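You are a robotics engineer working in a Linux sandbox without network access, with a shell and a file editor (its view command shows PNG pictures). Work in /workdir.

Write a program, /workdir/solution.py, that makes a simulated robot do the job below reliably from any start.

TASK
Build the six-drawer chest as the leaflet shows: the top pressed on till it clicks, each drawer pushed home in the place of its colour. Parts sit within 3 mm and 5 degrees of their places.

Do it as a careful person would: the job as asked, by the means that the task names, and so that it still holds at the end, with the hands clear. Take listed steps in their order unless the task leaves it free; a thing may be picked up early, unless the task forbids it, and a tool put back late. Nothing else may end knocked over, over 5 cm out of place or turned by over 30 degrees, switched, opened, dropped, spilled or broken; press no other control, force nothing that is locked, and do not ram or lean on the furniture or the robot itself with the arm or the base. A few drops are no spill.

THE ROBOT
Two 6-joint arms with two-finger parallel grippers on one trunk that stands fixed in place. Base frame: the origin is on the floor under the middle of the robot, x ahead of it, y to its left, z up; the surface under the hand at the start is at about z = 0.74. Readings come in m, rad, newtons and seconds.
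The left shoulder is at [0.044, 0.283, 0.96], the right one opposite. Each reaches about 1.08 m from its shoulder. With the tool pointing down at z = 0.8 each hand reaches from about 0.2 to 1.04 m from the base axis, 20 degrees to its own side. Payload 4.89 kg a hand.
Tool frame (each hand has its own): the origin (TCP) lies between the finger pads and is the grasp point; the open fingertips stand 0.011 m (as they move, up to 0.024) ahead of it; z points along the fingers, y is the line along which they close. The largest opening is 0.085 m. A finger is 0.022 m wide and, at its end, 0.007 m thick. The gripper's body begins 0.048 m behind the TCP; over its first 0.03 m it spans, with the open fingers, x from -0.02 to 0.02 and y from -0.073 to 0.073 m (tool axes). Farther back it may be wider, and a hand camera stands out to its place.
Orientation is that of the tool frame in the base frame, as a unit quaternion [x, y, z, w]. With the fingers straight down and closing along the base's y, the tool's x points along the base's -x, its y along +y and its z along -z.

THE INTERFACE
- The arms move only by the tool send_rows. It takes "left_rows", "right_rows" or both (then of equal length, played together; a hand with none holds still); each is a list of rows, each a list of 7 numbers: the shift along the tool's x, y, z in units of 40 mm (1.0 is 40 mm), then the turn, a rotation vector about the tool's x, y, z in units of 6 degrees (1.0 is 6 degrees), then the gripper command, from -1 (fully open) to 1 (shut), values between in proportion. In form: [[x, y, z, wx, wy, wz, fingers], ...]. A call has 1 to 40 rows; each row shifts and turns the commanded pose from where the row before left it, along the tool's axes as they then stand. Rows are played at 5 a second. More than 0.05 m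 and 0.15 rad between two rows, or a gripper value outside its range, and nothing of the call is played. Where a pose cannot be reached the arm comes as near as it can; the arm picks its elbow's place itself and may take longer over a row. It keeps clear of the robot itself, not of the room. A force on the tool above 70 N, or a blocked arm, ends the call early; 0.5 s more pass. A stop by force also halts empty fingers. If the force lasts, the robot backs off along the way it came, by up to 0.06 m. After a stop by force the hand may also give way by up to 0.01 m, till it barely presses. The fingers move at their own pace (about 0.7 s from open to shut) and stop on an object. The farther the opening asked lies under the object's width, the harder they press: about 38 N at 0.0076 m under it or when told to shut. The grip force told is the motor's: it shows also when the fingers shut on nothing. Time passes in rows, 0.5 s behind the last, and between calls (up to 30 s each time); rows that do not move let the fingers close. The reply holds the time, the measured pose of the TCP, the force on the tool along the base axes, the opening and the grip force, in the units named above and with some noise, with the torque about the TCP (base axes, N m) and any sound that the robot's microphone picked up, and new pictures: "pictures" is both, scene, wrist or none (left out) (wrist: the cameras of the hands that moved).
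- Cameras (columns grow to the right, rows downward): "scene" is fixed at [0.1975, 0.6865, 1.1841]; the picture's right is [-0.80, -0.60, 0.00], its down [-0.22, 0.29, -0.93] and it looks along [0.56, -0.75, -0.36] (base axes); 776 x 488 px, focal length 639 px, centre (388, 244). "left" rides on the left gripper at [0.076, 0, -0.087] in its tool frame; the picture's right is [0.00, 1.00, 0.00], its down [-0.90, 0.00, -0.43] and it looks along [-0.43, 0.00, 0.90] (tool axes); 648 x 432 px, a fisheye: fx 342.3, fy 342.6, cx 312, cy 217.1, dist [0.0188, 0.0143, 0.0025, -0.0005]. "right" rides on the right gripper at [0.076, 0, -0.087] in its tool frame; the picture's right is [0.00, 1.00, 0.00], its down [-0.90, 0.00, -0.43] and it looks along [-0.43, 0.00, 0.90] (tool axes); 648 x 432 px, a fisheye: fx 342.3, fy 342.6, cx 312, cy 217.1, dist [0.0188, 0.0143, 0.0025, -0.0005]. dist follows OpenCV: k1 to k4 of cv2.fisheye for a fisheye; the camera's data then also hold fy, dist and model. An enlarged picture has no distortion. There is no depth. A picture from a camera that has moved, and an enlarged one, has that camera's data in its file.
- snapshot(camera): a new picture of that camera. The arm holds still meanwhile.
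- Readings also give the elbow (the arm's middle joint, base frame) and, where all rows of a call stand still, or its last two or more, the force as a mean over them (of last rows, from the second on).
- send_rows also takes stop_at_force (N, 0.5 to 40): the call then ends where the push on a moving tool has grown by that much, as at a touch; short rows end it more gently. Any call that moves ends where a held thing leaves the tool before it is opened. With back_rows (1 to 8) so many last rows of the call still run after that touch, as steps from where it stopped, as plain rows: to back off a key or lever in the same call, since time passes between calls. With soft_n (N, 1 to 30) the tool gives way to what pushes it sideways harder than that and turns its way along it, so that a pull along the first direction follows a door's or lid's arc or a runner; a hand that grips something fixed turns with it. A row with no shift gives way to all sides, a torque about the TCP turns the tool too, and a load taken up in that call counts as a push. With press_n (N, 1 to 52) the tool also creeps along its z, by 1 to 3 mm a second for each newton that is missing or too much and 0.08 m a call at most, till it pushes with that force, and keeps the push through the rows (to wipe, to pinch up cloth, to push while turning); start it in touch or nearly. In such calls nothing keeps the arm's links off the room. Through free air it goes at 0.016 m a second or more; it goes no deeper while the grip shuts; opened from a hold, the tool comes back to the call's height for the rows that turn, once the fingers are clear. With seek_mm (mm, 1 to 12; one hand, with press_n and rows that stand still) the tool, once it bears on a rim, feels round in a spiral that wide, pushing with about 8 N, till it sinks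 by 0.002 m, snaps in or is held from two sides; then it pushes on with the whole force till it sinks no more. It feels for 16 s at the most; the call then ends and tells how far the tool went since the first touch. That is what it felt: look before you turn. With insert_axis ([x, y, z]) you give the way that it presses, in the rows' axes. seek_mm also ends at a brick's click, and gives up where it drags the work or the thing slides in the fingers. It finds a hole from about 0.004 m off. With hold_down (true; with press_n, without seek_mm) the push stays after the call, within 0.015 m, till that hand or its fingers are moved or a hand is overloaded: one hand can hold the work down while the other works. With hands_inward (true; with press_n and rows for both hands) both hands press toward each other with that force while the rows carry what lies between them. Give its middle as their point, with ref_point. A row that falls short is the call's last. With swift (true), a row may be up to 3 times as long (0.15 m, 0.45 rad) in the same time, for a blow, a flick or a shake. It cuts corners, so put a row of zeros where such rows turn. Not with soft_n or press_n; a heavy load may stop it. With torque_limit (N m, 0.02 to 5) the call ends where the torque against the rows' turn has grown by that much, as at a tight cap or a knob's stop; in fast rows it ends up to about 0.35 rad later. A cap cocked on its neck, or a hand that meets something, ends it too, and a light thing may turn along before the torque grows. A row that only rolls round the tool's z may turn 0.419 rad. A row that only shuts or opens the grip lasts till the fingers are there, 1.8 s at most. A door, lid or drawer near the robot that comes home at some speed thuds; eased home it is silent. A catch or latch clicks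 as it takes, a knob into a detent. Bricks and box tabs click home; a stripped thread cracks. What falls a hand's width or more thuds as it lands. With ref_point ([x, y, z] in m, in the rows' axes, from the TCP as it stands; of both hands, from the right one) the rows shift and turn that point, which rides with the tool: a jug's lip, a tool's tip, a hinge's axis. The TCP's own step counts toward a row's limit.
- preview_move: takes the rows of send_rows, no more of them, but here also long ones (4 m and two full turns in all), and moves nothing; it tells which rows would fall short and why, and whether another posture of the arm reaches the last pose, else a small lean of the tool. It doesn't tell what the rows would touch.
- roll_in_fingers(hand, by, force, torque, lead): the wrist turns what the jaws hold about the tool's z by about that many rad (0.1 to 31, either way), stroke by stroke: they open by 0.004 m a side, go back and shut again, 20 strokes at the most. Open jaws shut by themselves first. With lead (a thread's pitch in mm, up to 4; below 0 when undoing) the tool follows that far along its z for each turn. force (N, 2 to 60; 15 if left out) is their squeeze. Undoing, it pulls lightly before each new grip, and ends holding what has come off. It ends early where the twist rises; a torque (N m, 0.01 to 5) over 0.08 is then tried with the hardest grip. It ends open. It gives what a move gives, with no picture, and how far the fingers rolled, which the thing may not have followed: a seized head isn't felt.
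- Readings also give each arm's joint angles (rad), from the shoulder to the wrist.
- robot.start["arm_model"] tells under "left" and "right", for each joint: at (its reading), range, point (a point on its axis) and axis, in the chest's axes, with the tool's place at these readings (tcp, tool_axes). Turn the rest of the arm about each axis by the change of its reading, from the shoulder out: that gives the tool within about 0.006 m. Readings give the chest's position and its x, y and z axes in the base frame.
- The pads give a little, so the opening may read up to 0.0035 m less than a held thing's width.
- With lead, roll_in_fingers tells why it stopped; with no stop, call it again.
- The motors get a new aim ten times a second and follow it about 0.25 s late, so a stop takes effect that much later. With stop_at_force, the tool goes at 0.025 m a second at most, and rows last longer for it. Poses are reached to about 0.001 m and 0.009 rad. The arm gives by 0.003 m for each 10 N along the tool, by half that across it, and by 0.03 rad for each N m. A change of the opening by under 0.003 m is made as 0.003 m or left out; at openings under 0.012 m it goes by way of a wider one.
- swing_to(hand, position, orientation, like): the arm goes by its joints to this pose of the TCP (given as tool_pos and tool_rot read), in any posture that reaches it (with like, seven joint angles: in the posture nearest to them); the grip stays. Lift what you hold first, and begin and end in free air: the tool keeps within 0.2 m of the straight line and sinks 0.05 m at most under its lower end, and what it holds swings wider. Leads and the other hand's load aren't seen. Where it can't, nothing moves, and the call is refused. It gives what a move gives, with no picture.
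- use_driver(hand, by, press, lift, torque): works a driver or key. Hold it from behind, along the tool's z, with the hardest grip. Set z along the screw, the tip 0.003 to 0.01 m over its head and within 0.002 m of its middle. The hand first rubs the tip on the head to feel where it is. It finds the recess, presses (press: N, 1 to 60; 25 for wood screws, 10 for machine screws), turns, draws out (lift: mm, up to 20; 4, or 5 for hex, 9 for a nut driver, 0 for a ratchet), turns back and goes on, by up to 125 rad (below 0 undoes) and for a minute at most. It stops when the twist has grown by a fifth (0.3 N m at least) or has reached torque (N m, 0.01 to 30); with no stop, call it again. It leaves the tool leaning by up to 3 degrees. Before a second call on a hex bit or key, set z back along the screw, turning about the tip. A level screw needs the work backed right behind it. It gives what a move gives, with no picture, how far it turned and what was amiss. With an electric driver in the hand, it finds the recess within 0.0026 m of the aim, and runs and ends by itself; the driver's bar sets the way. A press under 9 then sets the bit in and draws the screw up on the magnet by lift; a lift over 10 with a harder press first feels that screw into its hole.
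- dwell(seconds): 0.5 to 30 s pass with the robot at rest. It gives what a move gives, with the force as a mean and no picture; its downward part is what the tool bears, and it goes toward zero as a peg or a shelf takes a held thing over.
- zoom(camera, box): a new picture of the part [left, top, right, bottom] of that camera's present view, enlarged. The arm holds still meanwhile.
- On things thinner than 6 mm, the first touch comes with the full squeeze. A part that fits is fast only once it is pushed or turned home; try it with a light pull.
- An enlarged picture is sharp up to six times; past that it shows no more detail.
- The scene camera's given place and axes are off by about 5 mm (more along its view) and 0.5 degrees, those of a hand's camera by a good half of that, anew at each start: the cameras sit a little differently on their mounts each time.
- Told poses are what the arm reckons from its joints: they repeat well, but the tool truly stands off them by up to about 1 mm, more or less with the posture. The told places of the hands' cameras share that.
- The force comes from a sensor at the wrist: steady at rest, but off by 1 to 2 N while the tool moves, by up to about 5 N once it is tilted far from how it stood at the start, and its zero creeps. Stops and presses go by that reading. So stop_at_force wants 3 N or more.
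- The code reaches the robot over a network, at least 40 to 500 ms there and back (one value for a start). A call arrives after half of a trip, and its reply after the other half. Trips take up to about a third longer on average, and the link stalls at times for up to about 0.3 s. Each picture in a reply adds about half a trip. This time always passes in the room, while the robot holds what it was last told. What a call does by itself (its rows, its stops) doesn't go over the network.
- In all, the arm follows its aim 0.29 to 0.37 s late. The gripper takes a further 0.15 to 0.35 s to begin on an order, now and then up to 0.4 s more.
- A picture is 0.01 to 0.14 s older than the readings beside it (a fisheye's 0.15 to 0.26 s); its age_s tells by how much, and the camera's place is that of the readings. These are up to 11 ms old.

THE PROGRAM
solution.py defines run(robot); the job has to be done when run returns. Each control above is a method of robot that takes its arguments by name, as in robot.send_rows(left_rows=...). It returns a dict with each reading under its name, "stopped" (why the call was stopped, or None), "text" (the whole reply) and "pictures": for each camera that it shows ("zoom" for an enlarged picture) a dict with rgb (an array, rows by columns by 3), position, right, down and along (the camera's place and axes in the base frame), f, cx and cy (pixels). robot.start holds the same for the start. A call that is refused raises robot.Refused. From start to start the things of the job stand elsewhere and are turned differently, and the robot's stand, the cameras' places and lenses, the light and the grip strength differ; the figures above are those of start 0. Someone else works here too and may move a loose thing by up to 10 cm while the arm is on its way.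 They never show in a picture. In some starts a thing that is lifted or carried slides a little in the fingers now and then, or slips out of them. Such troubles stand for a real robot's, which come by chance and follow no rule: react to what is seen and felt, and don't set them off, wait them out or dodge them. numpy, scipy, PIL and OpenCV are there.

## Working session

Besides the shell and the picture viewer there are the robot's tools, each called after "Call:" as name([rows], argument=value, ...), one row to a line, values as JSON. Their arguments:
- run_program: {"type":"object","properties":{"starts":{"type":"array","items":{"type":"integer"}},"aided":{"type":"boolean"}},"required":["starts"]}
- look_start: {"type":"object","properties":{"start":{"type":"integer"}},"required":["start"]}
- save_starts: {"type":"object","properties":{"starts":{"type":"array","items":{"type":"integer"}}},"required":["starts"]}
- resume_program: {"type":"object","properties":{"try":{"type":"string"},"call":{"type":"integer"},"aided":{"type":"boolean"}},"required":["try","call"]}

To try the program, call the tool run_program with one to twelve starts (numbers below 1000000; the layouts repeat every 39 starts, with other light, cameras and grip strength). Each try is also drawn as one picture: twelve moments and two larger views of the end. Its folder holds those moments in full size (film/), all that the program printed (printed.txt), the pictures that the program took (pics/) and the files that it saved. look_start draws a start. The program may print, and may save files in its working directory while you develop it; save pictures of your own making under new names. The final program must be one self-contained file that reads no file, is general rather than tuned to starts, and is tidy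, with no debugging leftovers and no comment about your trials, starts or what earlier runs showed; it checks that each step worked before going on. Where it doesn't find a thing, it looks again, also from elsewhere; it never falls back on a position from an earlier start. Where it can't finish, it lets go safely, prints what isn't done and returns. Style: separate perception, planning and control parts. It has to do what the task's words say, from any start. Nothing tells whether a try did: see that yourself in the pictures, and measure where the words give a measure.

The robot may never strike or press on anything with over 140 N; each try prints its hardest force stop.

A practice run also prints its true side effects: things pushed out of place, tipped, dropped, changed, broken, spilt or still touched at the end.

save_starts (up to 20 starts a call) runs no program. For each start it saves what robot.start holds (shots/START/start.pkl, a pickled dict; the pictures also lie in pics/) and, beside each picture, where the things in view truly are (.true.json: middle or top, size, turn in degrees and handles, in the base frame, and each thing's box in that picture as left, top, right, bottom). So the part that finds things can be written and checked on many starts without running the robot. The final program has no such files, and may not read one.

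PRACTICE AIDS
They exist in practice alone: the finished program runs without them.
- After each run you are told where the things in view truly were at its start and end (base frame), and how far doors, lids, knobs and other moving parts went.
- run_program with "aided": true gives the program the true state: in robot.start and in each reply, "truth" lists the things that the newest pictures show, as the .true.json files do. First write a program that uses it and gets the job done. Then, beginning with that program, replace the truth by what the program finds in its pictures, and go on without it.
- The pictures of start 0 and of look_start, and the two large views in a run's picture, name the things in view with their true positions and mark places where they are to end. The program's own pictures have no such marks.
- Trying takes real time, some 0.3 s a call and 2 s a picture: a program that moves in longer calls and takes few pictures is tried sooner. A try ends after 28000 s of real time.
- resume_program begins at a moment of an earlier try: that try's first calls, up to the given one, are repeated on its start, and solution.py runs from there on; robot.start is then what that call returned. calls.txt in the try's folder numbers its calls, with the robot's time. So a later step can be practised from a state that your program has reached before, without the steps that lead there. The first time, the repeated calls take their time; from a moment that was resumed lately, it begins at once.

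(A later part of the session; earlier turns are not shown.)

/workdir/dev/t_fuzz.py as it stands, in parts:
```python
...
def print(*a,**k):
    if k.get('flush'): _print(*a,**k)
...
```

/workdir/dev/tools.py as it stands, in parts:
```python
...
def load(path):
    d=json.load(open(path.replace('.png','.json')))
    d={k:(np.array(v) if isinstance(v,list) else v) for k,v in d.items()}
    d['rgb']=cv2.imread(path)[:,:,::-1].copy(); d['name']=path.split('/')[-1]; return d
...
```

View /workdir/runs/036_start18/d032_gauge_back_sheet.jpg

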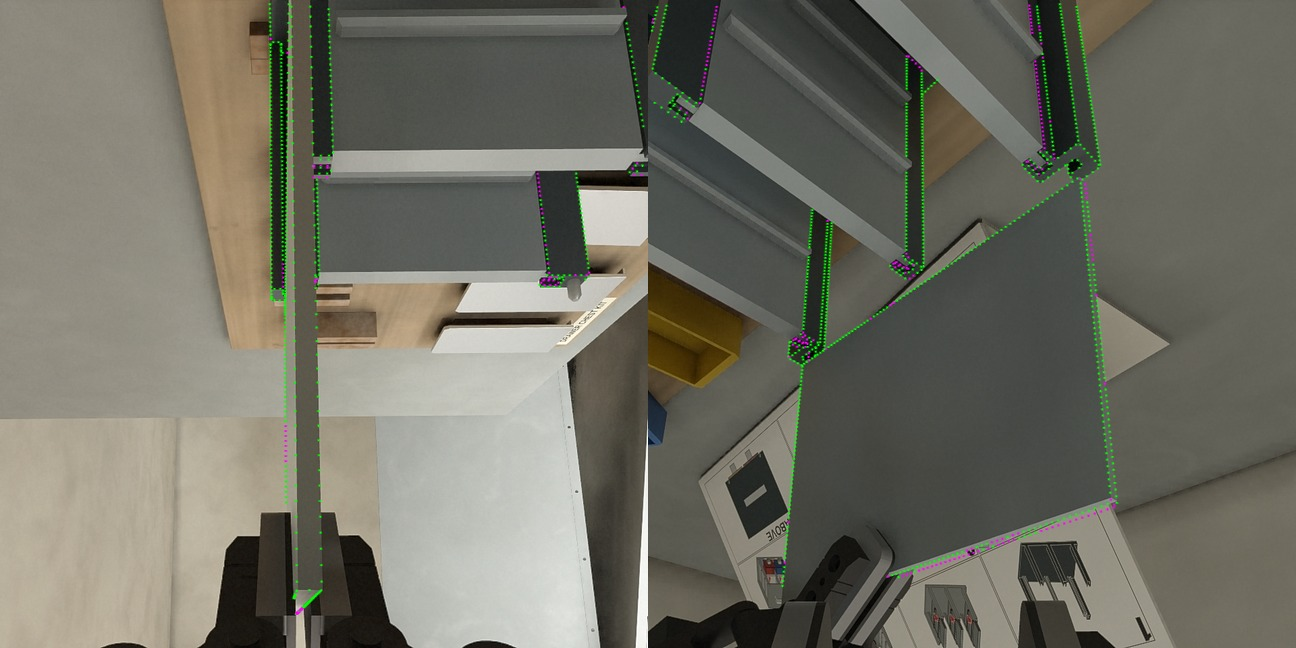

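```bash
cd /workdir && python3 - <<'E'
import json,glob
for f in sorted(glob.glob('shots/0/pics/*.true.json'))[:1]:
    d=json.load(open(f))
    for t in (d if isinstance(d,list) else d.get('things',d)):
        print(str(t)[:260])
E
cat src/p2_perception.py | sed -n 1,330p
```

```text
{'name': 'ribbed upright', 'centre': [0.85, 0.09, 0.811], 'size': [0.019, 0.1, 0.118], 'yaw': -90.0, 'tilt': 0, 'foot_top_z': [0.752, 0.87], 'box': [208, 295, 240, 388]}
{'name': 'ribbed upright', 'centre': [0.85, 0.152, 0.811], 'size': [0.019, 0.1, 0.118], 'yaw': -90.0, 'tilt': 0, 'foot_top_z': [0.752, 0.87], 'box': [251, 296, 273, 390]}
{'name': 'ribbed upright', 'centre': [0.85, 0.214, 0.811], 'size': [0.019, 0.1, 0.118], 'yaw': -90.0, 'tilt': 0, 'foot_top_z': [0.752, 0.87], 'box': [292, 297, 308, 390]}
{'name': 'back sheet', 'centre': [0.83, 0.291, 0.811], 'size': [0.151, 0.003, 0.118], 'yaw': 0.0, 'tilt': 1, 'foot_top_z': [0.752, 0.87], 'box': [341, 276, 359, 391]}
{'name': 'chest shelf', 'centre': [0.672, 0.052, 0.763], 'size': [0.055, 0.114, 0.008], 'yaw': -90.0, 'tilt': 0, 'foot_top_z': [0.759, 0.767], 'box': [169, 196, 214, 266]}
{'name': 'chest shelf', 'centre': [0.672, 0.138, 0.763], 'size': [0.055, 0.114, 0.008], 'yaw': -90.0, 'tilt': 0, 'foot_top_z': [0.759, 0.767], 'box': [225, 196, 268, 267]}
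{'name': 'chest shelf', 'centre': [0.672, 0.224, 0.763], 'size': [0.055, 0.114, 0.008], 'yaw': -90.0, 'tilt': 0, 'foot_top_z': [0.759, 0.767], 'box': [286, 196, 326, 267]}
{'name': 'chest shelf', 'centre': [0.672, 0.31, 0.763], 'size': [0.055, 0.114, 0.008], 'yaw': -90.0, 'tilt': 0, 'foot_top_z': [0.759, 0.767], 'box': [344, 196, 387, 267]}
{'name': 'small yellow drawer', 'centre': [0.849, -0.312, 0.77], 'size': [0.06, 0.131, 0.036], 'yaw': -90.0, 'tilt': 0, 'foot_top_z': [0.752, 0.788], 'box': [27, 279, 77, 337]}
{'name': 'small blue drawer', 'centre': [0.679, -0.22, 0.77], 'size': [0.06, 0.131, 0.036], 'yaw': -90.0, 'tilt': 0, 'foot_top_z': [0.752, 0.788], 'box': [30, 200, 83, 273]}
{'name': 'small blue drawer', 'centre': [0.644, -0.493, 0.77], 'size': [0.06, 0.131, 0.036], 'yaw': -84.0, 'tilt': 0, 'foot_top_z': [0.752, 0.788], 'box': [-57, 186, -16, 251]}
{'name': 'small red drawer', 'centre': [0.849, -0.22, 0.77], 'size': [0.06, 0.131, 0.036], 'yaw': -90.0, 'tilt': 0, 'foot_top_z': [0.752, 0.788], 'box': [59, 282, 111, 342]}
{'name': 'small red drawer', 'centre': [0.679, -0.404, 0.77], 'size': [0.06, 0.131, 0.036], 'yaw': -90.0, 'tilt': 0, 'foot_top_z': [0.752, 0.788], 'box': [-29, 202, 18, 267]}
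{'name': 'small yellow drawer', 'centre': [0.679, -0.312, 0.77], 'size': [0.06, 0.131, 0.036], 'yaw': -90.0, 'tilt': 0, 'foot_top_z': [0.752, 0.788], 'box': [-2, 201, 47, 270]}
{'name': 'chest top', 'centre': [0.661, -0.07, 0.77], 'size': [0.16, 0.123, 0.036], 'yaw': -90.0, 'tilt': 0, 'foot_top_z': [0.752, 0.788], 'box': [78, 187, 176, 258]}
{'name': 'chest frame', 'centre': [0.816, -0.07, 0.821], 'size': [0.16, 0.123, 0.138], 'yaw': -90.0, 'tilt': 0, 'foot_top_z': [0.752, 0.89], 'box': [65, 267, 175, 358]}
# ======================================================================================
# Perception
# ======================================================================================

def told_pose(picture):
    axes = np.array([picture["right"], picture["down"], picture["along"]]).T
    return pose(1000 * np.asarray(picture["position"]), Rotation.from_matrix(axes).as_matrix())


def colour_masks(rgb):
    """Where a picture is clearly red, yellow or blue; where it is tinted so, even under glare; where grey or white."""
    red, green, blue = cv2.GaussianBlur(rgb, (0, 0), 0.8).astype(np.float32).transpose(2, 0, 1) + 4
    masks = {"red": (red > 1.55 * green) & (blue > 0.6 * green) & (red > 1.4 * blue),
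             "yellow": (red < 1.7 * green) & (blue < 0.58 * green),
             "blue": (blue > 1.3 * red) & (blue > 1.15 * green),
             "grey": (red < 1.3 * blue) & (blue < 1.45 * red)}
    masks["tinted"] = (masks["red"] | (blue < 0.68 * green) | ((red > 1.12 * green) & (blue > 0.9 * green))
                       | ((blue > 1.14 * red) & (blue > 1.06 * green)))
    masks["white"] = masks["grey"] & (blue > min(np.median(red), 150))
    return masks


class Camera:
    """The camera on one hand, and how it truly sits on its mount."""

    def __init__(self, robot, hand, tool):
        self.robot, self.hand = robot, hand
        self.lens = robot.snapshot(camera=hand)["pictures"][hand]
        self.on_tool = inverse(tool) @ told_pose(self.lens)
        self.mount_error = np.eye(4)

    def fisheye_pixels(self, tool, points):
        local = transform(inverse(tool @ self.on_tool @ self.mount_error), points)
        radius = np.hypot(local[:, 0], local[:, 1]) + 1e-9
        angle = np.arctan2(radius, local[:, 2])
        bent = angle * np.polyval([*self.lens["dist"][::-1], 1], angle ** 2)
        focal, centre = (self.lens["f"], self.lens["fy"]), (self.lens["cx"], self.lens["cy"])
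        return local[:, :2] * (bent / radius)[:, None] * focal + centre

    def look(self, tool, points, blockers):
        """An enlarged picture of the points, as far as they are in view."""
        height, width = self.lens["rgb"].shape[:2]
        pixels = np.clip(self.fisheye_pixels(tool, points), 0, (width, height))
        low, high = pixels.min(0), pixels.max(0)
        size = np.minimum(np.maximum(high - low + 12, 64), (width, height))
        corner = np.clip((low + high - size) / 2, 0, (width, height) - size)
        box = [int(value) for value in (*corner, *(corner + size))]
        return View(self.robot.zoom(camera=self.hand, box=box)["pictures"]["zoom"], self, blockers)


class View:
    """An undistorted picture with its camera's pose, and the grippers that may stand in it."""

    DIRECTIONS = 8

    def __init__(self, picture, camera, blockers):
        self.rgb, self.camera, self.blockers = np.ascontiguousarray(picture["rgb"]), camera, blockers
        self.focal, self.centre = picture["f"], np.array([picture["cx"], picture["cy"]])
        self.told = told_pose(picture)
        self.arm_error = np.eye(4)
        self.colours = colour_masks(self.rgb)

    @property
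    def pose(self):
        return self.told @ self.camera.mount_error @ self.arm_error

    def project(self, points):
        """The points' pixels, and whether they lie within the picture."""
        to_camera, (height, width, _) = inverse(self.pose), self.rgb.shape
        local = to_camera[:3, :3] @ np.reshape(points, (-1, 3)).T + to_camera[:3, 3:]
        columns, rows = pixels = self.focal * local[:2] / np.maximum(local[2], 1) + self.centre[:, None]
        inside = (local[2] > 20) & (columns > 4) & (columns < width - 4) & (rows > 4) & (rows < height - 4)
        return pixels.T.reshape(*points.shape[:-1], 2), inside.reshape(points.shape[:-1])

    def ray(self, pixel):
        return unit(np.insert((pixel - self.centre) / self.focal, 2, 1, axis=-1) @ self.pose[:3, :3].T)

    def tones(self, blur):
        """The picture, smoothed, on a scale where dark and light edges count alike."""
        return cv2.GaussianBlur(20 * np.sqrt(self.rgb.astype(np.float32) + 8), (0, 0), blur)

    def edge_distances(self):
        """For each direction of edge, how far each pixel lies from such an edge, in quarters of a pixel."""
        slopes = np.array([cv2.Sobel(self.tones(1), cv2.CV_32F, *order) for order in ((1, 0), (0, 1))])
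        strongest = (slopes ** 2).sum(0).argmax(2)[None, ..., None]
        across, down = np.take_along_axis(slopes, strongest, 3)[..., 0]
        edges = cv2.Canny(across.astype(np.int16), down.astype(np.int16), 16, 28, L2gradient=True) > 0
        direction = np.degrees(np.arctan2(down, across)) + 90
        chosen = (edges & (np.abs(wrap(2 * (direction - angle))) < 44)
                  for angle in np.arange(self.DIRECTIONS) * 180 / self.DIRECTIONS)
        return np.array([cv2.convertScaleAbs(cv2.distanceTransform(np.uint8(~each), cv2.DIST_L2, 3).clip(0, 99), alpha=4)
                         for each in chosen])

    def corners(self):
        """Where two straight edges meet: the ray to each such corner, and the normals of the planes through its edges."""
        tones = np.uint8(np.clip(self.tones(0.6) - 70, 0, 255))
        found = [cv2.createLineSegmentDetector().detect(tones[..., channel].copy())[0] for channel in (0, 2)]
        ends = np.vstack([np.zeros((0, 1, 4)), *(each for each in found if each is not None)]).reshape(-1, 2, 2) + 0.5
        ends = ends[np.linalg.norm(ends[:, 1] - ends[:, 0], axis=1) > 18]
        ends = np.vstack([ends, ends[:, ::-1]])
        along = unit(ends[:, 1] - ends[:, 0])
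        meeting = np.linalg.norm(ends[:, None, 0] - ends[:, 0], axis=2) < 13
        pairs = np.argwhere(meeting & (along @ (along[:, ::-1] * (1, -1)).T > 0.3))
        planes = unit(np.cross(self.ray(ends[:, 0]), self.ray(ends[:, 1])))[pairs]
        return unit(np.cross(planes[:, 0], planes[:, 1])), planes

    def edges_across(self, pixels, normals, reach, blur):
        """The strongest edges along each normal: their offsets in pixels, and their strengths up to 1."""
        steps = np.arange(-reach, reach + 1)
        profile = 0
        for aside in (-2, 0, 2):
            spots = pixels + aside * normals[:, ::-1] * (1, -1) - 0.5
            spots = np.float32(spots[:, None] + steps[:, None] * normals[:, None])
            profile = profile + cv2.remap(self.tones(blur), spots[..., 0], spots[..., 1], cv2.INTER_LINEAR,
                                          borderMode=cv2.BORDER_REPLICATE) / 3
        slope = np.linalg.norm(profile[:, 2:] - profile[:, :-2], axis=2) / 2
        before, here, after = slope[:, :-2], slope[:, 1:-1], slope[:, 2:]
        peak = (here > before) & (here >= after) & (here > 1.8 / np.sqrt(blur))
        offsets = steps[2:-2] + peak * 0.5 * (before - after) / np.minimum(before - 2 * here + after, -1e-6)
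        strengths = peak * here / (here + 5)
        best = np.argsort(-strengths, axis=1)[:, :6]
        return np.take_along_axis(offsets, best, 1), np.take_along_axis(strengths, best, 1)


class Sighting:
    """The edges of one body that one view should show."""

    def __init__(self, view, body, others, edges=None):
        self.view, self.body = view, body
        edges = body.shape.edges if edges is None else edges
        edges = edges[view.project(transform(body.pose, edges[:, :3]))[1]]
        solids = Boxes.joined([view.blockers, *(each.solid for each in {body, *others})])
        self.edges = edges[~solids.hide(transform(body.pose, edges[:, :3]), view.pose[:3, 3])]

    def measure(self, scale):
        """Looks for edges within a few times scale of where the body's pose puts them.

        Gives for each edge point its place, the direction in space across the edge, the offsets
        of the edges found along it, their strengths and how exactly they can be told.
        """
        view = self.view
        points = transform(self.body.pose, self.edges[:, :3])
        rays = points - view.pose[:3, 3]
        across = np.cross(rays, self.edges[:, 3:] @ self.body.pose[:3, :3].T)
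        across /= np.linalg.norm(across, axis=1, keepdims=True) + 1e-9
        normals = across @ view.pose[:3, :2]
        normals /= np.linalg.norm(normals, axis=1, keepdims=True) + 1e-9
        pixels, inside = view.project(points)
        density = np.maximum(((view.project(points + 0.01 * across)[0] - pixels) * normals).sum(1) / 0.01, 0.05)
        typical = scale * np.median(density)
        offsets, strengths = view.edges_across(pixels, normals, int(max(6, 3 * typical + 3)), max(1, round(typical / 4)))
        return points, across, offsets / density[:, None], strengths * inside[:, None], np.maximum(scale, 0.6 / density)


def matched_edges(body, views, others, edges, scale):
    """Yields for each view the pixels of a body's visible edge points, and which of them the picture bears out."""
    for view in views:
        sighting = Sighting(view, body, others, edges)
        if len(sighting.edges):
            points, _, offsets, strengths, widths = sighting.measure(scale)
            yield view.project(points)[0], ((np.abs(offsets) < 1.6 * widths[:, None]) & (strengths > 0)).any(1)


def count_edges(body, views, others, edges, scale):
    """How many edge points of a body the views show where its pose puts them, and how many they should show."""
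    matches = [found for _, found in matched_edges(body, views, others, edges, scale)]
    return sum(map(np.sum, matches)), sum(map(len, matches))


def explained(body, views, others):
    """Over how much of the pictures a body's edges are borne out, less where they are not.

    Edges that cover one another count once, else a flat part would always fit best edge-on.
    """
    def patches(pixels):
        return len(np.unique(pixels // 20, axis=0))

    return sum(patches(pixels[found]) - patches(pixels[~found])
               for pixels, found in matched_edges(body, views, others, None, 0.2))


def support(body, views, others=(), edges=None, least=0.3):
    """The share of the body's visible edges that the views bear out.

    It is lessened where less than the share least of all the edges is visible.
    """
    edges = body.shape.edges if edges is None else edges
    found, total = count_edges(body, views, others, edges, 0.2)
    return found / max(total, least * len(edges))


def refine(views, bodies, freedom, scales, others=(), arm_error=(0.5, 0.05), mount_error=None):
    """Moves bodies so that their edges fall on those in the views.

    freedom maps each body that may move to the spreads of its shift and turn (own axes) and the
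    point that it turns about; the other bodies only help to place the views. Each view may be
    off by arm_error, and with mount_error the cameras' mounts are calibrated as well.
    """
    priors = {body: spreads for body, (spreads, _) in freedom.items()}
    priors.update({view: np.repeat(arm_error, 3) for view in views})
    if mount_error:
        priors.update({view.camera: np.repeat(mount_error, 3) for view in views})
    slots = {key: slice(6 * index, 6 * index + 6) for index, key in enumerate(priors)}
    stiffness = np.concatenate(list(priors.values())) ** -2.0
    total = np.zeros(len(stiffness))
    for view in views:
        view.arm_error = np.eye(4)

    def leverage(matrix, points, across):
        return np.hstack([across @ matrix[:3, :3],
                          np.radians(np.cross(points - matrix[:3, 3], across) @ matrix[:3, :3])])

    for stage, scale in enumerate(scales):
        if stage % 3 == 0:
            sightings = [Sighting(view, body, [*bodies, *others]) for view in views for body in bodies]
            sightings = [sighting for sighting in sightings if len(sighting.edges)]
        if not sightings:
            return
        blocks = []
        for sighting in sightings:
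            view, body = sighting.view, sighting.body
            points, across, *found = sighting.measure(scale)
            slopes = np.zeros((len(points), len(total)))
            if body in freedom:
                slopes[:, slots[body]] = leverage(body.pose @ pose(freedom[body][1]), points, across)
            for key in {view, view.camera} & set(slots):
                slopes[:, slots[key]] = -leverage(view.pose, points, across)
            blocks.append((slopes, *found))
        step = robust_step(*map(np.concatenate, zip(*blocks)), stiffness, total)
        total += step
        for key, slot in slots.items():
            motion = pose(step[slot][:3]) @ turn(*step[slot][3:])
            if key in freedom:
                key.pose = key.pose @ about(freedom[key][1], motion)
            elif key in views:
                key.arm_error = key.arm_error @ motion
            else:
                key.mount_error = key.mount_error @ motion


def robust_step(slopes, offsets, strengths, widths, stiffness, total):
    """Least squares in which each edge point leans on the found edges that suit it best."""
    step = np.zeros(len(total))
    for _ in range(8):
        shares = strengths * np.exp(-0.5 * ((offsets - (slopes @ step)[:, None]) / widths[:, None]) ** 2)
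        shares /= shares.sum(1, keepdims=True) + 0.05
        weights = 0.1 / widths ** 2      # neighbouring points on an edge are far from independent
        normal = slopes.T @ (slopes * (weights * shares.sum(1))[:, None]) + np.diag(stiffness)
        step = np.linalg.solve(normal, slopes.T @ (weights * (shares * offsets).sum(1)) - stiffness * total)
    return step


def placed(points, poses):
    """The points under each of many poses."""
    moved = poses[:, :3].reshape(-1, 4) @ np.insert(points, 3, 1, axis=1).T
    return moved.reshape(len(poses), 3, len(points)).swapaxes(1, 2)


def colour_scores(shape, look, poses, view):
    """For each pose, the share of the shape's inner points that have the look."""
    pixels, inside = view.project(placed(shape.inner, poses))
    columns, rows = (pixels.T * inside.T).astype(int)
    return (view.colours[look][rows, columns] & inside.T).mean(0)


def outline_scores(outline, poses, view, tolerance):
    """For each pose, how much of the outline lies within tolerance of an edge that runs the same way."""
    points = outline[:, :3]
    pixels, inside = view.project(placed(points, poses))
    across, down = (view.project(placed(points + outline[:, 3:6], poses))[0] - pixels).T
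    direction = np.rint(np.arctan2(down, across, dtype=np.float32) * (View.DIRECTIONS / np.pi)).astype(int)
    eyes = np.einsum("nk,nkj->jn", view.pose[:3, 3] - poses[:, :3, 3], poses[:, :3, :3])
    facing = np.logical_or(*(normals @ eyes > (normals * points).sum(1, keepdims=True)
                             for normals in (outline[:, 6:9], outline[:, 9:12])))
    columns, rows = (pixels.T * inside.T).astype(int)
    apart = view.edge_distances[direction % View.DIRECTIONS, rows, columns]
    apart = apart * np.float32(np.linalg.norm(eyes.T - points[0], axis=1) / (4 * view.focal * tolerance))
    return (np.exp(-0.5 * apart ** 2) * (inside.T & facing)).sum(0) / (facing.sum(0) + 1)


def rank_poses(shape, batches, views, fallen=False):
    """The more promising of many poses, which come in batches; the best first.

    A level pose is judged by the view that suits it best, a fallen one by all that face it, and two
    at least must. Shelves are shiny: they look white only as long as they lie level.
    """
    def scores(poses, score):
        table = np.zeros((len(views), len(poses)))
        for view, row in zip(views, table):
            shown = np.flatnonzero(view.project(placed(shape.centre[None], poses)[:, 0])[1])
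            if fallen:
                shown = shown[faces(view, shape, poses[shown])]
            for some in np.array_split(shown, len(shown) // 500 + 1):
                row[some] = score(poses[some], view) + 1e-6
        return table.sum(0) / np.maximum((table > 0).sum(0), 2) if fallen else table.max(0)

    def by_outline(poses, count):
        return scores(poses, lambda some, view: outline_scores(shape.outline[:count], some, view, 2.5))

    look = "grey" if fallen and shape is SHELF else shape.look
    kept, merits = np.zeros((0, 4, 4)), np.zeros(0)
    for poses in batches:
        poses = poses[scores(poses, functools.partial(colour_scores, shape, look)) >= 0.6]
        kept, merits = np.concatenate([kept, poses]), np.concatenate([merits, by_outline(poses, 24)])
        best = np.argsort(-merits)[:6000]
        kept, merits = kept[best], merits[best]
    return kept[np.argsort(-by_outline(kept, 200))]


def openness(view, shape, poses):
    """For each pose, how squarely the view meets the shape: 0 edge-on, 1 face-on."""
    rays = unit(placed(shape.centre[None], poses)[:, 0] - view.pose[:3, 3])
    return np.abs((rays * (poses[:, :3, :3] @ shape.normal)).sum(1))


def faces(view, shape, poses):
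    """For each pose, whether the view has most of the shape in it, and not edge-on."""
    return (view.project(placed(shape.inner, poses))[1].mean(1) > 0.6) & (openness(view, shape, poses) > 0.2)


def distinct(shape, poses, apart):
    """Yields the poses in their order, but for those that lie near an earlier one."""
    while len(poses):
        yield poses[0]
        ends = placed(shape.inner[[0, -1]], poses)
        poses = poses[np.linalg.norm(ends - ends[0], axis=2).max(1) > apart]
```

```bash
cd /workdir && sed -n 330,623p src/p2_perception.py
```

```text
def level_poses(shape, views, middle, half_size, yaws, others=()):
    """Yields for each yaw the level poses at the height of middle, all over a region.

    They lie wherever the views show the shape's look and none of the other bodies stands.
    """
    spots = grid(spread(half_size[0], 4), spread(half_size[1], 4), (0,)) + middle
    centres = spots + (0, 0, shape.centre[2])
    coloured = np.zeros(len(spots), bool)
    for view in views:
        pixels, inside = view.project(centres)
        columns, rows = (pixels.T * inside).astype(int)
        coloured |= inside & (cv2.dilate(np.uint8(view.colours[shape.look]), np.ones((9, 9)))[rows, columns] > 0)
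    spots = spots[coloured & (Boxes.joined(other.hull for other in others).distances(centres) > 7)]
    for yaw in yaws:
        poses = np.tile(turn(z=yaw) @ shift(*-shape.centre[:2]), (len(spots), 1, 1))
        poses[:, :3, 3] += spots
        yield poses


COARSE_TO_FINE = (3, 2, 1.3, 0.8, 0.5, 0.3, 0.2)
FIXED = 1e-3
LYING = (6, 6, 1.0, FIXED, FIXED, 6)
STANDING = (6, 6, 1.0, 1.5, 0.3, 6)
FOUND = 0.6                         # the least support of a part that counts as seen
FOUND_FACE = 0.75                   # the same for the outer face of a part in its place
FOUND_FALLEN = 0.7                  # the same for a part that may lie anyhow
LEANING = 6.0                       # how far such a part may seem to reach into what it leans on
FOUND_LEVEL = {DRAWER: 0.68, SHELF: 0.8, TOP: 0.8}      # less may mean that such a part does not lie level


def resting_freedom(body):
    return {body: (STANDING if body.shape in (UPRIGHT, BACK) else LYING, body.shape.centre * (1, 1, 0))}


def showing(body, views):
    return [view for view in views if view.project(transform(body.pose, body.shape.inner))[1].mean() > 0.6]


def fit_resting(body, views, others, arm_error=(0.5, 0.05), least=0.3):
    """Refines the pose of a part that rests on the board; gives its support.

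    A drawer's two ends are much alike: it has to fit clearly better one way round than the other.
    """
    def fit(start):
        guess = Body(body.shape, start)
        refine(views, [guess], resting_freedom(guess), COARSE_TO_FINE, others, arm_error)
        return support(guess, views, others, least=least), guess.pose

    fits, margin = [fit(body.pose)], np.inf
    if body.shape is DRAWER:
        same, opposite, reversal = fits, [], about(DRAWER.centre, turn(z=180))
        for along in (0, -8, 8):
            same += [fit(body.pose @ shift(along))] if along else []
            opposite += [fit(same[0][1] @ reversal @ shift(along + x)) for x in (-1, 1.5)]
            margin = abs(max(rating for rating, _ in same) - max(rating for rating, _ in opposite))
            if margin > 0.08:
                break
        fits = same + opposite
    debug_print("    resting fits", [round(float(each[0]), 2) for each in fits])  # DBG
    rating, body.pose = max(fits, key=lambda each: each[0])
    return rating * (margin > 0.05)


def fit_to_chest(shape, start, freedom, chest, views, others, scales=COARSE_TO_FINE):
    """Refines where a part and the chest are, one against the other; gives the part's support and both anew."""
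    part, chest = Body(shape, start), Body(chest.shape, chest.pose)
    refine(views, [part, chest], {part: freedom, chest: ((1, 1, 0.6, FIXED, FIXED, 0.4), (0, 0, 0))},
           (*scales, 0.12, 0.12), others)
    return support(part, views, [chest, *others], least=0.08), part, chest


def fit_held(part, tool, outward, chest, views, others):
    """Fits a held part, which can slide along the pads and turn about their normal, but hardly otherwise.

    The holding hand's own camera has a pinched sheet edge-on, and alone tells nothing of such a slide.
    A shelf that fits badly may also have been taken the wrong way up or round.
    """
    def fit(start, scales=COARSE_TO_FINE, doubt=0):
        freedom = spreads, transform(inverse(start), tool[:3, 3])
        rating, guess, backdrop = fit_to_chest(shape, start, freedom, chest, views, others, scales)
        evidence = explained(guess, views, [backdrop, *others]) + 0.3 * explained(backdrop, views, [guess, *others])
        return evidence - doubt, rating, guess.pose, backdrop.pose

    def slides():
        turned = np.array([about(in_part[:3, 3], turn(*angle * normal)) for angle in spread(30, 2)])
        slid = np.array([pose(way) for way in grid(spread(60, 3), spread(15, 3)) @ (np.cross(normal, outward), outward)])
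        poses = part.pose @ (turned[:, None] @ slid).reshape(-1, 4, 4)
        scores = sum(outline_scores(shape.outline[:120], poses, view, 1.5)
                     * np.minimum(0.7 + 4 * openness(view, shape, poses), 1) for view in views)
        return itertools.islice(distinct(shape, poses[np.argsort(-scores)], 5), 15)

    def best():
        return max(fits, key=lambda each: each[0])

    shape, in_part = part.shape, inverse(part.pose) @ tool
    normal = np.abs(in_part[:3, 1]).round()
    edge_on = len(views) == 1 and shape in (BACK, TOP, SHELF) and normal @ shape.normal
    slide, twist = (FIXED, FIXED) if edge_on else (3.0, 4.0)
    spreads = (*np.where(normal, 0.4, slide), *np.where(normal, twist, 0.6))
    fits = [fit(part.pose)]
    _, rating, first, _ = best()
    if not edge_on and (rating < 0.9 or np.linalg.norm(transform(first, shape.centre) - part.centre) > 3):
        for start in (part.pose, *slides()):
            if len(fits) < 8 or best()[1] < 0.8:
                fits.append(fit(start, COARSE_TO_FINE[2:]))
        if shape is SHELF and rating < 0.9:
            fits += [fit(start @ half_turn, doubt=10) for start in (part.pose, best()[2]) for half_turn in shape.half_turns]
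    debug_print("    fits", [(round(float(each[1]), 2), round(each[0])) for each in fits])  # DBG
    _, rating, part.pose, chest.pose = best()
    return rating


def fit_inserted(part, seat, outward, distances, chest, views, others):
    """Fits a part that stands out of its seat by about one of the distances; tells whether it is there.

    The chest's own edges lend support to the sides of a part that is not, so its outer face has to show.
    """
    shape, fits = part.shape, []
    freedom = (*np.maximum((0.5, 1.0, 0.3), 4 * np.abs(outward)), 0.6, 0.6, 0.8), shape.centre
    for distance in distances:
        rating, guess, backdrop = fit_to_chest(shape, chest.pose @ seat @ pose(distance * outward), freedom, chest, views, others)
        face = support(guess, views, [backdrop, *others], shape.outer_edges(outward, 3.1), least=0.4)
        fits.append((rating, face, guess.pose, backdrop.pose))
        if rating >= 0.8:
            break
    debug_print("    fits", [(round(float(each[0]), 2), round(float(each[1]), 2)) for each in fits])  # DBG
    rating, face, part.pose, chest.pose = max(fits, key=lambda each: each[0])
    return rating >= FOUND and face >= FOUND_FACE


def drawer_colour(body, views):
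    inside = transform(body.pose, grid(range(2, 112, 4), range(-26, 27, 4), (15,)))
    votes = np.zeros(len(DRAWER_COLOURS))
    for view in views:
        pixels, shown = view.project(inside)
        columns, rows = pixels[shown].astype(int).T
        votes += [view.colours[colour][rows, columns].sum() for colour in DRAWER_COLOURS]
    return DRAWER_COLOURS[votes.argmax()]


def find(shape, views, batches, count, others=(), likely=(), arm_error=(0.5, 0.05)):
    """Up to count parts of one kind that rest at the likely poses or near any in the batches, where no other part does."""
    poses, found = np.array([*likely, *rank_poses(shape, batches, views)]), []
    for attempt in range(count + len(likely) + 6):
        if len(found) == count or not len(poses):
            break
        body = Body(shape, poses[0])
        rating = fit_resting(body, showing(body, views), others, arm_error)
        debug_print("  candidate", body.name, describe(body.pose), round(rating, 2))  # DBG
        ends = placed(shape.inner[[0, -1]], poses)
        poses = poses[np.linalg.norm(ends - ends[0], axis=2).max(1) > (12 if attempt >= len(likely) else 0)]
        if rating >= FOUND_LEVEL.get(shape, FOUND) and stands_free(body, [*others, *found]):
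            identify(body, views, others)
            found.append(body)
            poses = poses[body.hull.distances(placed(shape.centre[None], poses)[:, 0]) > 7]
    return found


def stands_free(body, others, overlap=2.5):
    """Whether a body takes up no space that others do, and is not one of them seen anew."""
    return (body.solid.clearance(Boxes.joined(other.solid for other in others)) > -overlap
            and all(np.linalg.norm(body.centre - other.centre) > 10 for other in others if other.shape is body.shape))


def identify(body, views, others):
    """Tells a drawer's colour, and the front of a top or a shelf."""
    if body.shape is DRAWER:
        body.colour = drawer_colour(body, views)
    elif len(body.shape.marks):
        right_way_round(body, views, others)


def space_corners(views):
    """A pose at each right-angled corner that the views agree on, with x and y along its edges."""
    found = [np.zeros((0, 3, 4))]
    for first, second in itertools.permutations(views, 2):
        (rays, planes), (other_rays, other_planes) = first.corners, second.corners
        base = second.pose[:3, 3] - first.pose[:3, 3]
        if not 40 < np.linalg.norm(base) < 450:
            continue
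        mine, theirs = np.nonzero(np.abs(unit(np.cross(rays, base)) @ other_rays.T) < 0.004)
        rays, planes, other_rays, other_planes = rays[mine], planes[mine], other_rays[theirs], other_planes[theirs]
        across = np.cross(rays, other_rays)
        depths = (np.cross(base, other_rays) * across).sum(1) / ((across ** 2).sum(1) + 1e-9)
        # The edge whose two planes cross more steeply fixes the other one, which is square to it.
        crossed = np.cross(planes, other_planes)
        steepness = np.linalg.norm(crossed, axis=2, keepdims=True)
        edges = unit(np.where(steepness > steepness[:, ::-1], crossed, np.cross(crossed[:, ::-1], planes)))
        edges *= np.sign((np.cross(rays[:, None], edges) * planes).sum(2, keepdims=True))
        agreement = (unit(np.cross(other_rays[:, None], edges)) * other_planes).sum(2).min(1)
        good = (depths > 150) & (depths < 750) & (steepness.max((1, 2)) > 0.1) & (agreement > np.cos(np.radians(3)))
        points = first.pose[:3, 3] + depths[:, None] * rays
        found.append(np.stack([edges[:, 0], edges[:, 1], np.cross(edges[:, 0], edges[:, 1]), points], 2)[good])
    found = np.concatenate(found)
    cells = np.rint(found * (8, 8, 0, 1 / 3)).astype(np.int16).reshape(-1, 12)
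    _, firsts, votes = np.unique(cells, axis=0, return_index=True, return_counts=True)
    return np.insert(found[firsts[votes > 1]], 3, (0, 0, 0, 1), axis=1)


def fit_fallen(body, views, others):
    """Refines the pose of a part that may lie anyhow; gives its support, which needs its length and its width."""
    views = [view for view in views if faces(view, body.shape, body.pose[None])[0]]
    if len(views) < 2:
        return 0.0
    refine(views, [body], {body: ((6,) * 6, body.shape.centre)}, COARSE_TO_FINE, others)
    edges = body.shape.edges
    return np.sqrt(np.prod([support(body, views, others, edges[edges[:, 3 + axis] > 0.999], least=0.6)
                            for axis in np.flatnonzero(body.shape.normal == 0)]))


def fallen_candidates(shape, views, corners, others):
    """What may be a fallen part with one of the corners; each is given with its support."""
    def above_table(poses):
        return poses[placed(shape.inner, poses)[..., 2].min(1) > TABLE_HEIGHT - 3]

    poses = rank_poses(shape, (above_table(corners @ inverse(each)) for each in shape.corners), views, fallen=True)
    for _ in range(18):
        if len(poses):
            body = Body(shape, poses[0])
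            if stands_free(body, others, 2 * LEANING):
                rating = fit_fallen(body, views, others)
                debug_print("  fallen?", body.name, describe(body.pose), round(rating, 2), stands_free(body, others, LEANING))  # DBG
                if rating > FOUND_FALLEN - 0.2:
                    yield rating, body
            middles, normals = placed(shape.hull.centres[:1], poses)[:, 0], poses[:, :3, :3] @ shape.normal
            poses = poses[(np.linalg.norm(middles - middles[0], axis=1) > 10) | (np.abs(normals @ normals[0]) < 0.97)]


def right_way_up(body, views, others):
    """Fits a fallen part, whose outline is much the same four ways round; gives its support."""
    def evidence(guess):
        rating = fit_fallen(guess, views, others)
        found, total = count_edges(guess, views, others, shape.all_edges, 0.4)
        debug_print("  way up", describe(guess.pose), round(rating, 2), found, total - found)  # DBG
        return found - 3 * (total - found), rating, guess.pose

    shape = body.shape
    fit_fallen(body, views, others)
    guesses = [Body(shape, body.pose @ motion) for motion in (np.eye(4), *shape.half_turns)]
    _, rating, best = max(map(evidence, guesses), key=lambda each: each[0])
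    body.pose = max((best @ motion for motion in shape.symmetries), key=lambda each: each[0, 0] + 2 * each[2, 2])
    identify(body, views, others)
    return rating


def right_way_round(body, views, others):
    """Turns a top or a shelf end for end if its marks show at the other end; tells if they showed."""
    reversed_pose = body.pose @ about(body.shape.centre, turn(z=180))
    ratings = [support(Body(body.shape, each), views, others, body.shape.marks, least=0.5)
               for each in (body.pose, reversed_pose)]
    debug_print("  marks", body.name, np.round(ratings, 2))  # DBG
    if ratings[1] > ratings[0] + 0.25:
        body.pose = reversed_pose
    return abs(ratings[1] - ratings[0]) > 0.25


def read_leaflet(view, least_fill):
    """Finds the drawing of the finished chest: six fronts in two columns, two of each colour.

    Gives the colours by row from the bottom and by column from the left, and the drawing's
    pixel; or None.
    """
    masks = np.array([view.colours[colour] for colour in DRAWER_COLOURS])
    coloured = cv2.morphologyEx(np.uint8(masks.any(0)), cv2.MORPH_OPEN, np.ones((2, 2)))
    joint = int(view.focal / 100) + 1
    count, labels = cv2.connectedComponents(cv2.dilate(coloured, np.ones((joint, joint))))
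    up = view.pose[2, :2] / np.linalg.norm(view.pose[2, :2])
    right = np.array([-up[1], up[0]])
    best_fill, best = least_fill, None
    for label in range(1, count):
        pixels = np.argwhere((labels == label) & (coloured > 0))[:, ::-1]
        if len(pixels) < 250 or not masks[:, pixels[:, 1], pixels[:, 0]].any(1).all():
            continue
        corners = [pixels[np.argmax(pixels @ (across * right + height * up))]
                   for across, height in ((-1, -1), (1, -1), (1, 1), (-1, 1))]
        if not 0.8 < np.linalg.norm(corners[1] - corners[0]) / (np.linalg.norm(corners[3] - corners[0]) + 1) < 2.2:
            continue
        warp = cv2.getPerspectiveTransform(np.float32(corners), np.float32([(0, 0), (60, 0), (60, 60), (0, 60)]))
        fills = np.array([cv2.warpPerspective(np.float32(mask), warp, (60, 60)).reshape(3, 20, 2, 30).mean((1, 3))
                          for mask in masks])
        winners = fills.argmax(0)
        fill = (2 * fills.max(0) - fills.sum(0)).min()
        debug_print("  leaflet cluster", pixels.mean(0).round(), len(pixels), winners.tolist(), round(fill, 2))  # DBG
        if fill > best_fill and (np.bincount(winners.ravel(), minlength=3) == 2).all():
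            best_fill, best = fill, ([[DRAWER_COLOURS[index] for index in row] for row in winners], np.mean(corners, 0))
    return best


def triangulate(sightlines):
    """The point nearest to some lines, each given by a point and a direction."""
    across = [np.eye(3) - np.outer(direction, direction) for _, direction in sightlines]
    return np.linalg.solve(sum(across), sum(matrix @ point for matrix, (point, _) in zip(across, sightlines)))
```

```bash
cd /workdir && cat dev/replay.py; cat dev/lib.py; grep -n "zoom" runs/036_start18/calls.txt | sed -n 60,110p | cut -c1-100
```

```text
"""offline replay of the fits of a (non-resumed) run"""
exec(open('/workdir/dev/lib.py').read())
import re, os
def load_state(run,n):
    st=pickle.load(open(f'/workdir/runs/{run}/state_{n:04d}.pkl','rb'))
    sc=Scene(); bodies=[Body(SHAPES()[a],p,c,s) for a,p,c,s in st['bodies']]
    sc.frame,sc.parts,sc.colours,sc.datum=bodies[0],bodies[1:],st['colours'],st['datum']
    sc.leaflet=Boxes(*st['leaflet']); cams={}
    for h,v in st['arms'].items(): cams[h]=FakeCam(); cams[h].mount_error=v[2]
    return sc,cams,st,bodies
def zoom_map(run):
    calls=[int(l.split()[0]) for l in open(f'/workdir/runs/{run}/calls.txt') if l.strip().endswith('zoom')]
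    files=sorted(zooms(run),key=lambda f:int(os.path.basename(f).split('_')[0]))
    return dict(zip(calls[-len(files):],files))
def events(run):
    """(kind, name, step title, [(call, hand, gap)], previous checkpoint, next 'placed' checkpoint, line)"""
    lines=open(f'/workdir/runs/{run}/log.txt').read().split('\n'); out=[]; n=0; gap={}; hand=None; title=None; prev=None
    zs=zoom_map(run)
    for i,l in enumerate(lines):
        m=re.search(r'#(\d+) t=\d+ (\w+) .* gap ([\d.]+)',l)
        if m: n=int(m[1]); hand=m[2]; gap[hand]=float(m[3]); continue
        m=re.search(r'CHECKPOINT call (\d+)',l)
        if m: prev=int(m[1])
        m=re.search(r'STEP (the .*) (\w+)$',l)
        if m: title=m[1]
        m=re.search(r'\]   (seat|gauge|still there) ([a-z ]+) [\d.]+',l)
        if m:
            calls=[]
            while n+1 in zs and (not calls or m[1]=='gauge'): n+=1; calls.append(n)
            nxt=next((int(re.search(r'call (\d+)',k)[1]) for k in lines[i:] if 'CHECKPOINT' in k and 'placed' in k),None)
            out.append(dict(kind=m[1],name=m[2],title=title,calls=calls,gap=dict(gap),hand=hand,prev=prev,next=nxt,line=l))
    return out
def views_of(run,e,cams,holder=None):
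    zs=zoom_map(run); first=holder or e['hand']; hands=[first,'left' if first=='right' else 'right']
    vs=[loadv(zs[c],cams[h],e['gap'].get(h,85)) for c,h in zip(e['calls'],hands)]
    B=Boxes.joined(v.blockers for v in vs)
    for v in vs: v.blockers=B
    return vs
def held_by(st): return next(h for h,v in st['arms'].items() if v[3] is not None)
"""offline access to the program's parts"""
import glob, json, sys, pickle, time
for _f in sorted(glob.glob('/workdir/src/p[0-9]_*.py'))+['/workdir/src/dbg.py']:
    exec(compile(open(_f).read(), _f, 'exec'))
np.set_printoptions(precision=2, suppress=True, linewidth=160)
class FakeCam:
    def __init__(s, c=None):
        s.mount_error = np.eye(4) if c is None else pose(np.array(c[:3])*1000) @ turn(*np.degrees(c[3:]))
ON_TOOL = pose((76,0,-87), Rotation.from_matrix(np.array([[0,1,0],[-.9026,0,-.4305],[-.4305,0,.9026]]).T).as_matrix())
def loadv(path, cam, gap=85):
    d = json.load(open(path.replace('.png', '.json'))); d['rgb'] = cv2.imread(path)[:, :, ::-1].copy()
    v = View(d, cam, None); v.tool = v.told @ inverse(ON_TOOL); v.blockers = gripper_boxes(gap).at(v.tool); return v
def tile(ims, cols, out='/tmp/m.png', size=None):
    if size: ims=[cv2.resize(i,(size,size*i.shape[0]//i.shape[1]),interpolation=cv2.INTER_AREA) for i in ims]
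    h=max(i.shape[0] for i in ims); w=max(i.shape[1] for i in ims)
    ims=[cv2.copyMakeBorder(i,0,h-i.shape[0]+3,0,w-i.shape[1]+3,cv2.BORDER_CONSTANT) for i in ims]
    while len(ims)%cols: ims.append(ims[0]*0)
    cv2.imwrite(out,np.vstack([np.hstack(ims[i:i+cols]) for i in range(0,len(ims),cols)]))
def debug_print(*a): print(*a)
def zooms(run): return sorted(glob.glob(f'/workdir/runs/{run}/pics/*_zoom.png'))
156:156 351.1 s zoom
158:158 355.5 s zoom
160:160 360.0 s zoom
163:163 369.7 s zoom
165:165 374.1 s zoom
167:167 378.5 s zoom
170:170 417.3 s zoom
172:172 422.4 s zoom
174:174 427.1 s zoom
177:177 437.2 s zoom
179:179 442.0 s zoom
181:181 446.7 s zoom
189:189 500.4 s zoom
194:194 529.7 s zoom
195:195 530.4 s zoom
208:208 583.7 s zoom
209:209 584.3 s zoom
221:221 619.3 s zoom
222:222 619.8 s zoom
224:224 622.5 s zoom
225:225 623.0 s zoom
237:237 657.3 s zoom
240:240 662.8 s zoom
245:245 672.9 s zoom
248:248 683.1 s zoom
249:249 683.5 s zoom
251:251 686.2 s zoom
252:252 686.7 s zoom
260:260 713.0 s zoom
263:263 718.2 s zoom
268:268 728.5 s zoom
271:271 737.8 s zoom
272:272 738.3 s zoom
274:274 741.0 s zoom
275:275 741.5 s zoom
283:283 767.8 s zoom
286:286 774.5 s zoom
291:291 784.3 s zoom
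299:299 801.0 s zoom
302:302 806.7 s zoom
304:304 808.9 s zoom
306:306 811.2 s zoom
309:309 816.9 s zoom
311:311 819.1 s zoom
313:313 832.3 s zoom
315:315 834.4 s zoom
318:318 841.1 s zoom
320:320 843.5 s zoom
322:322 845.6 s zoom
325:325 863.3 s zoom
327:327 867.5 s zoom
```

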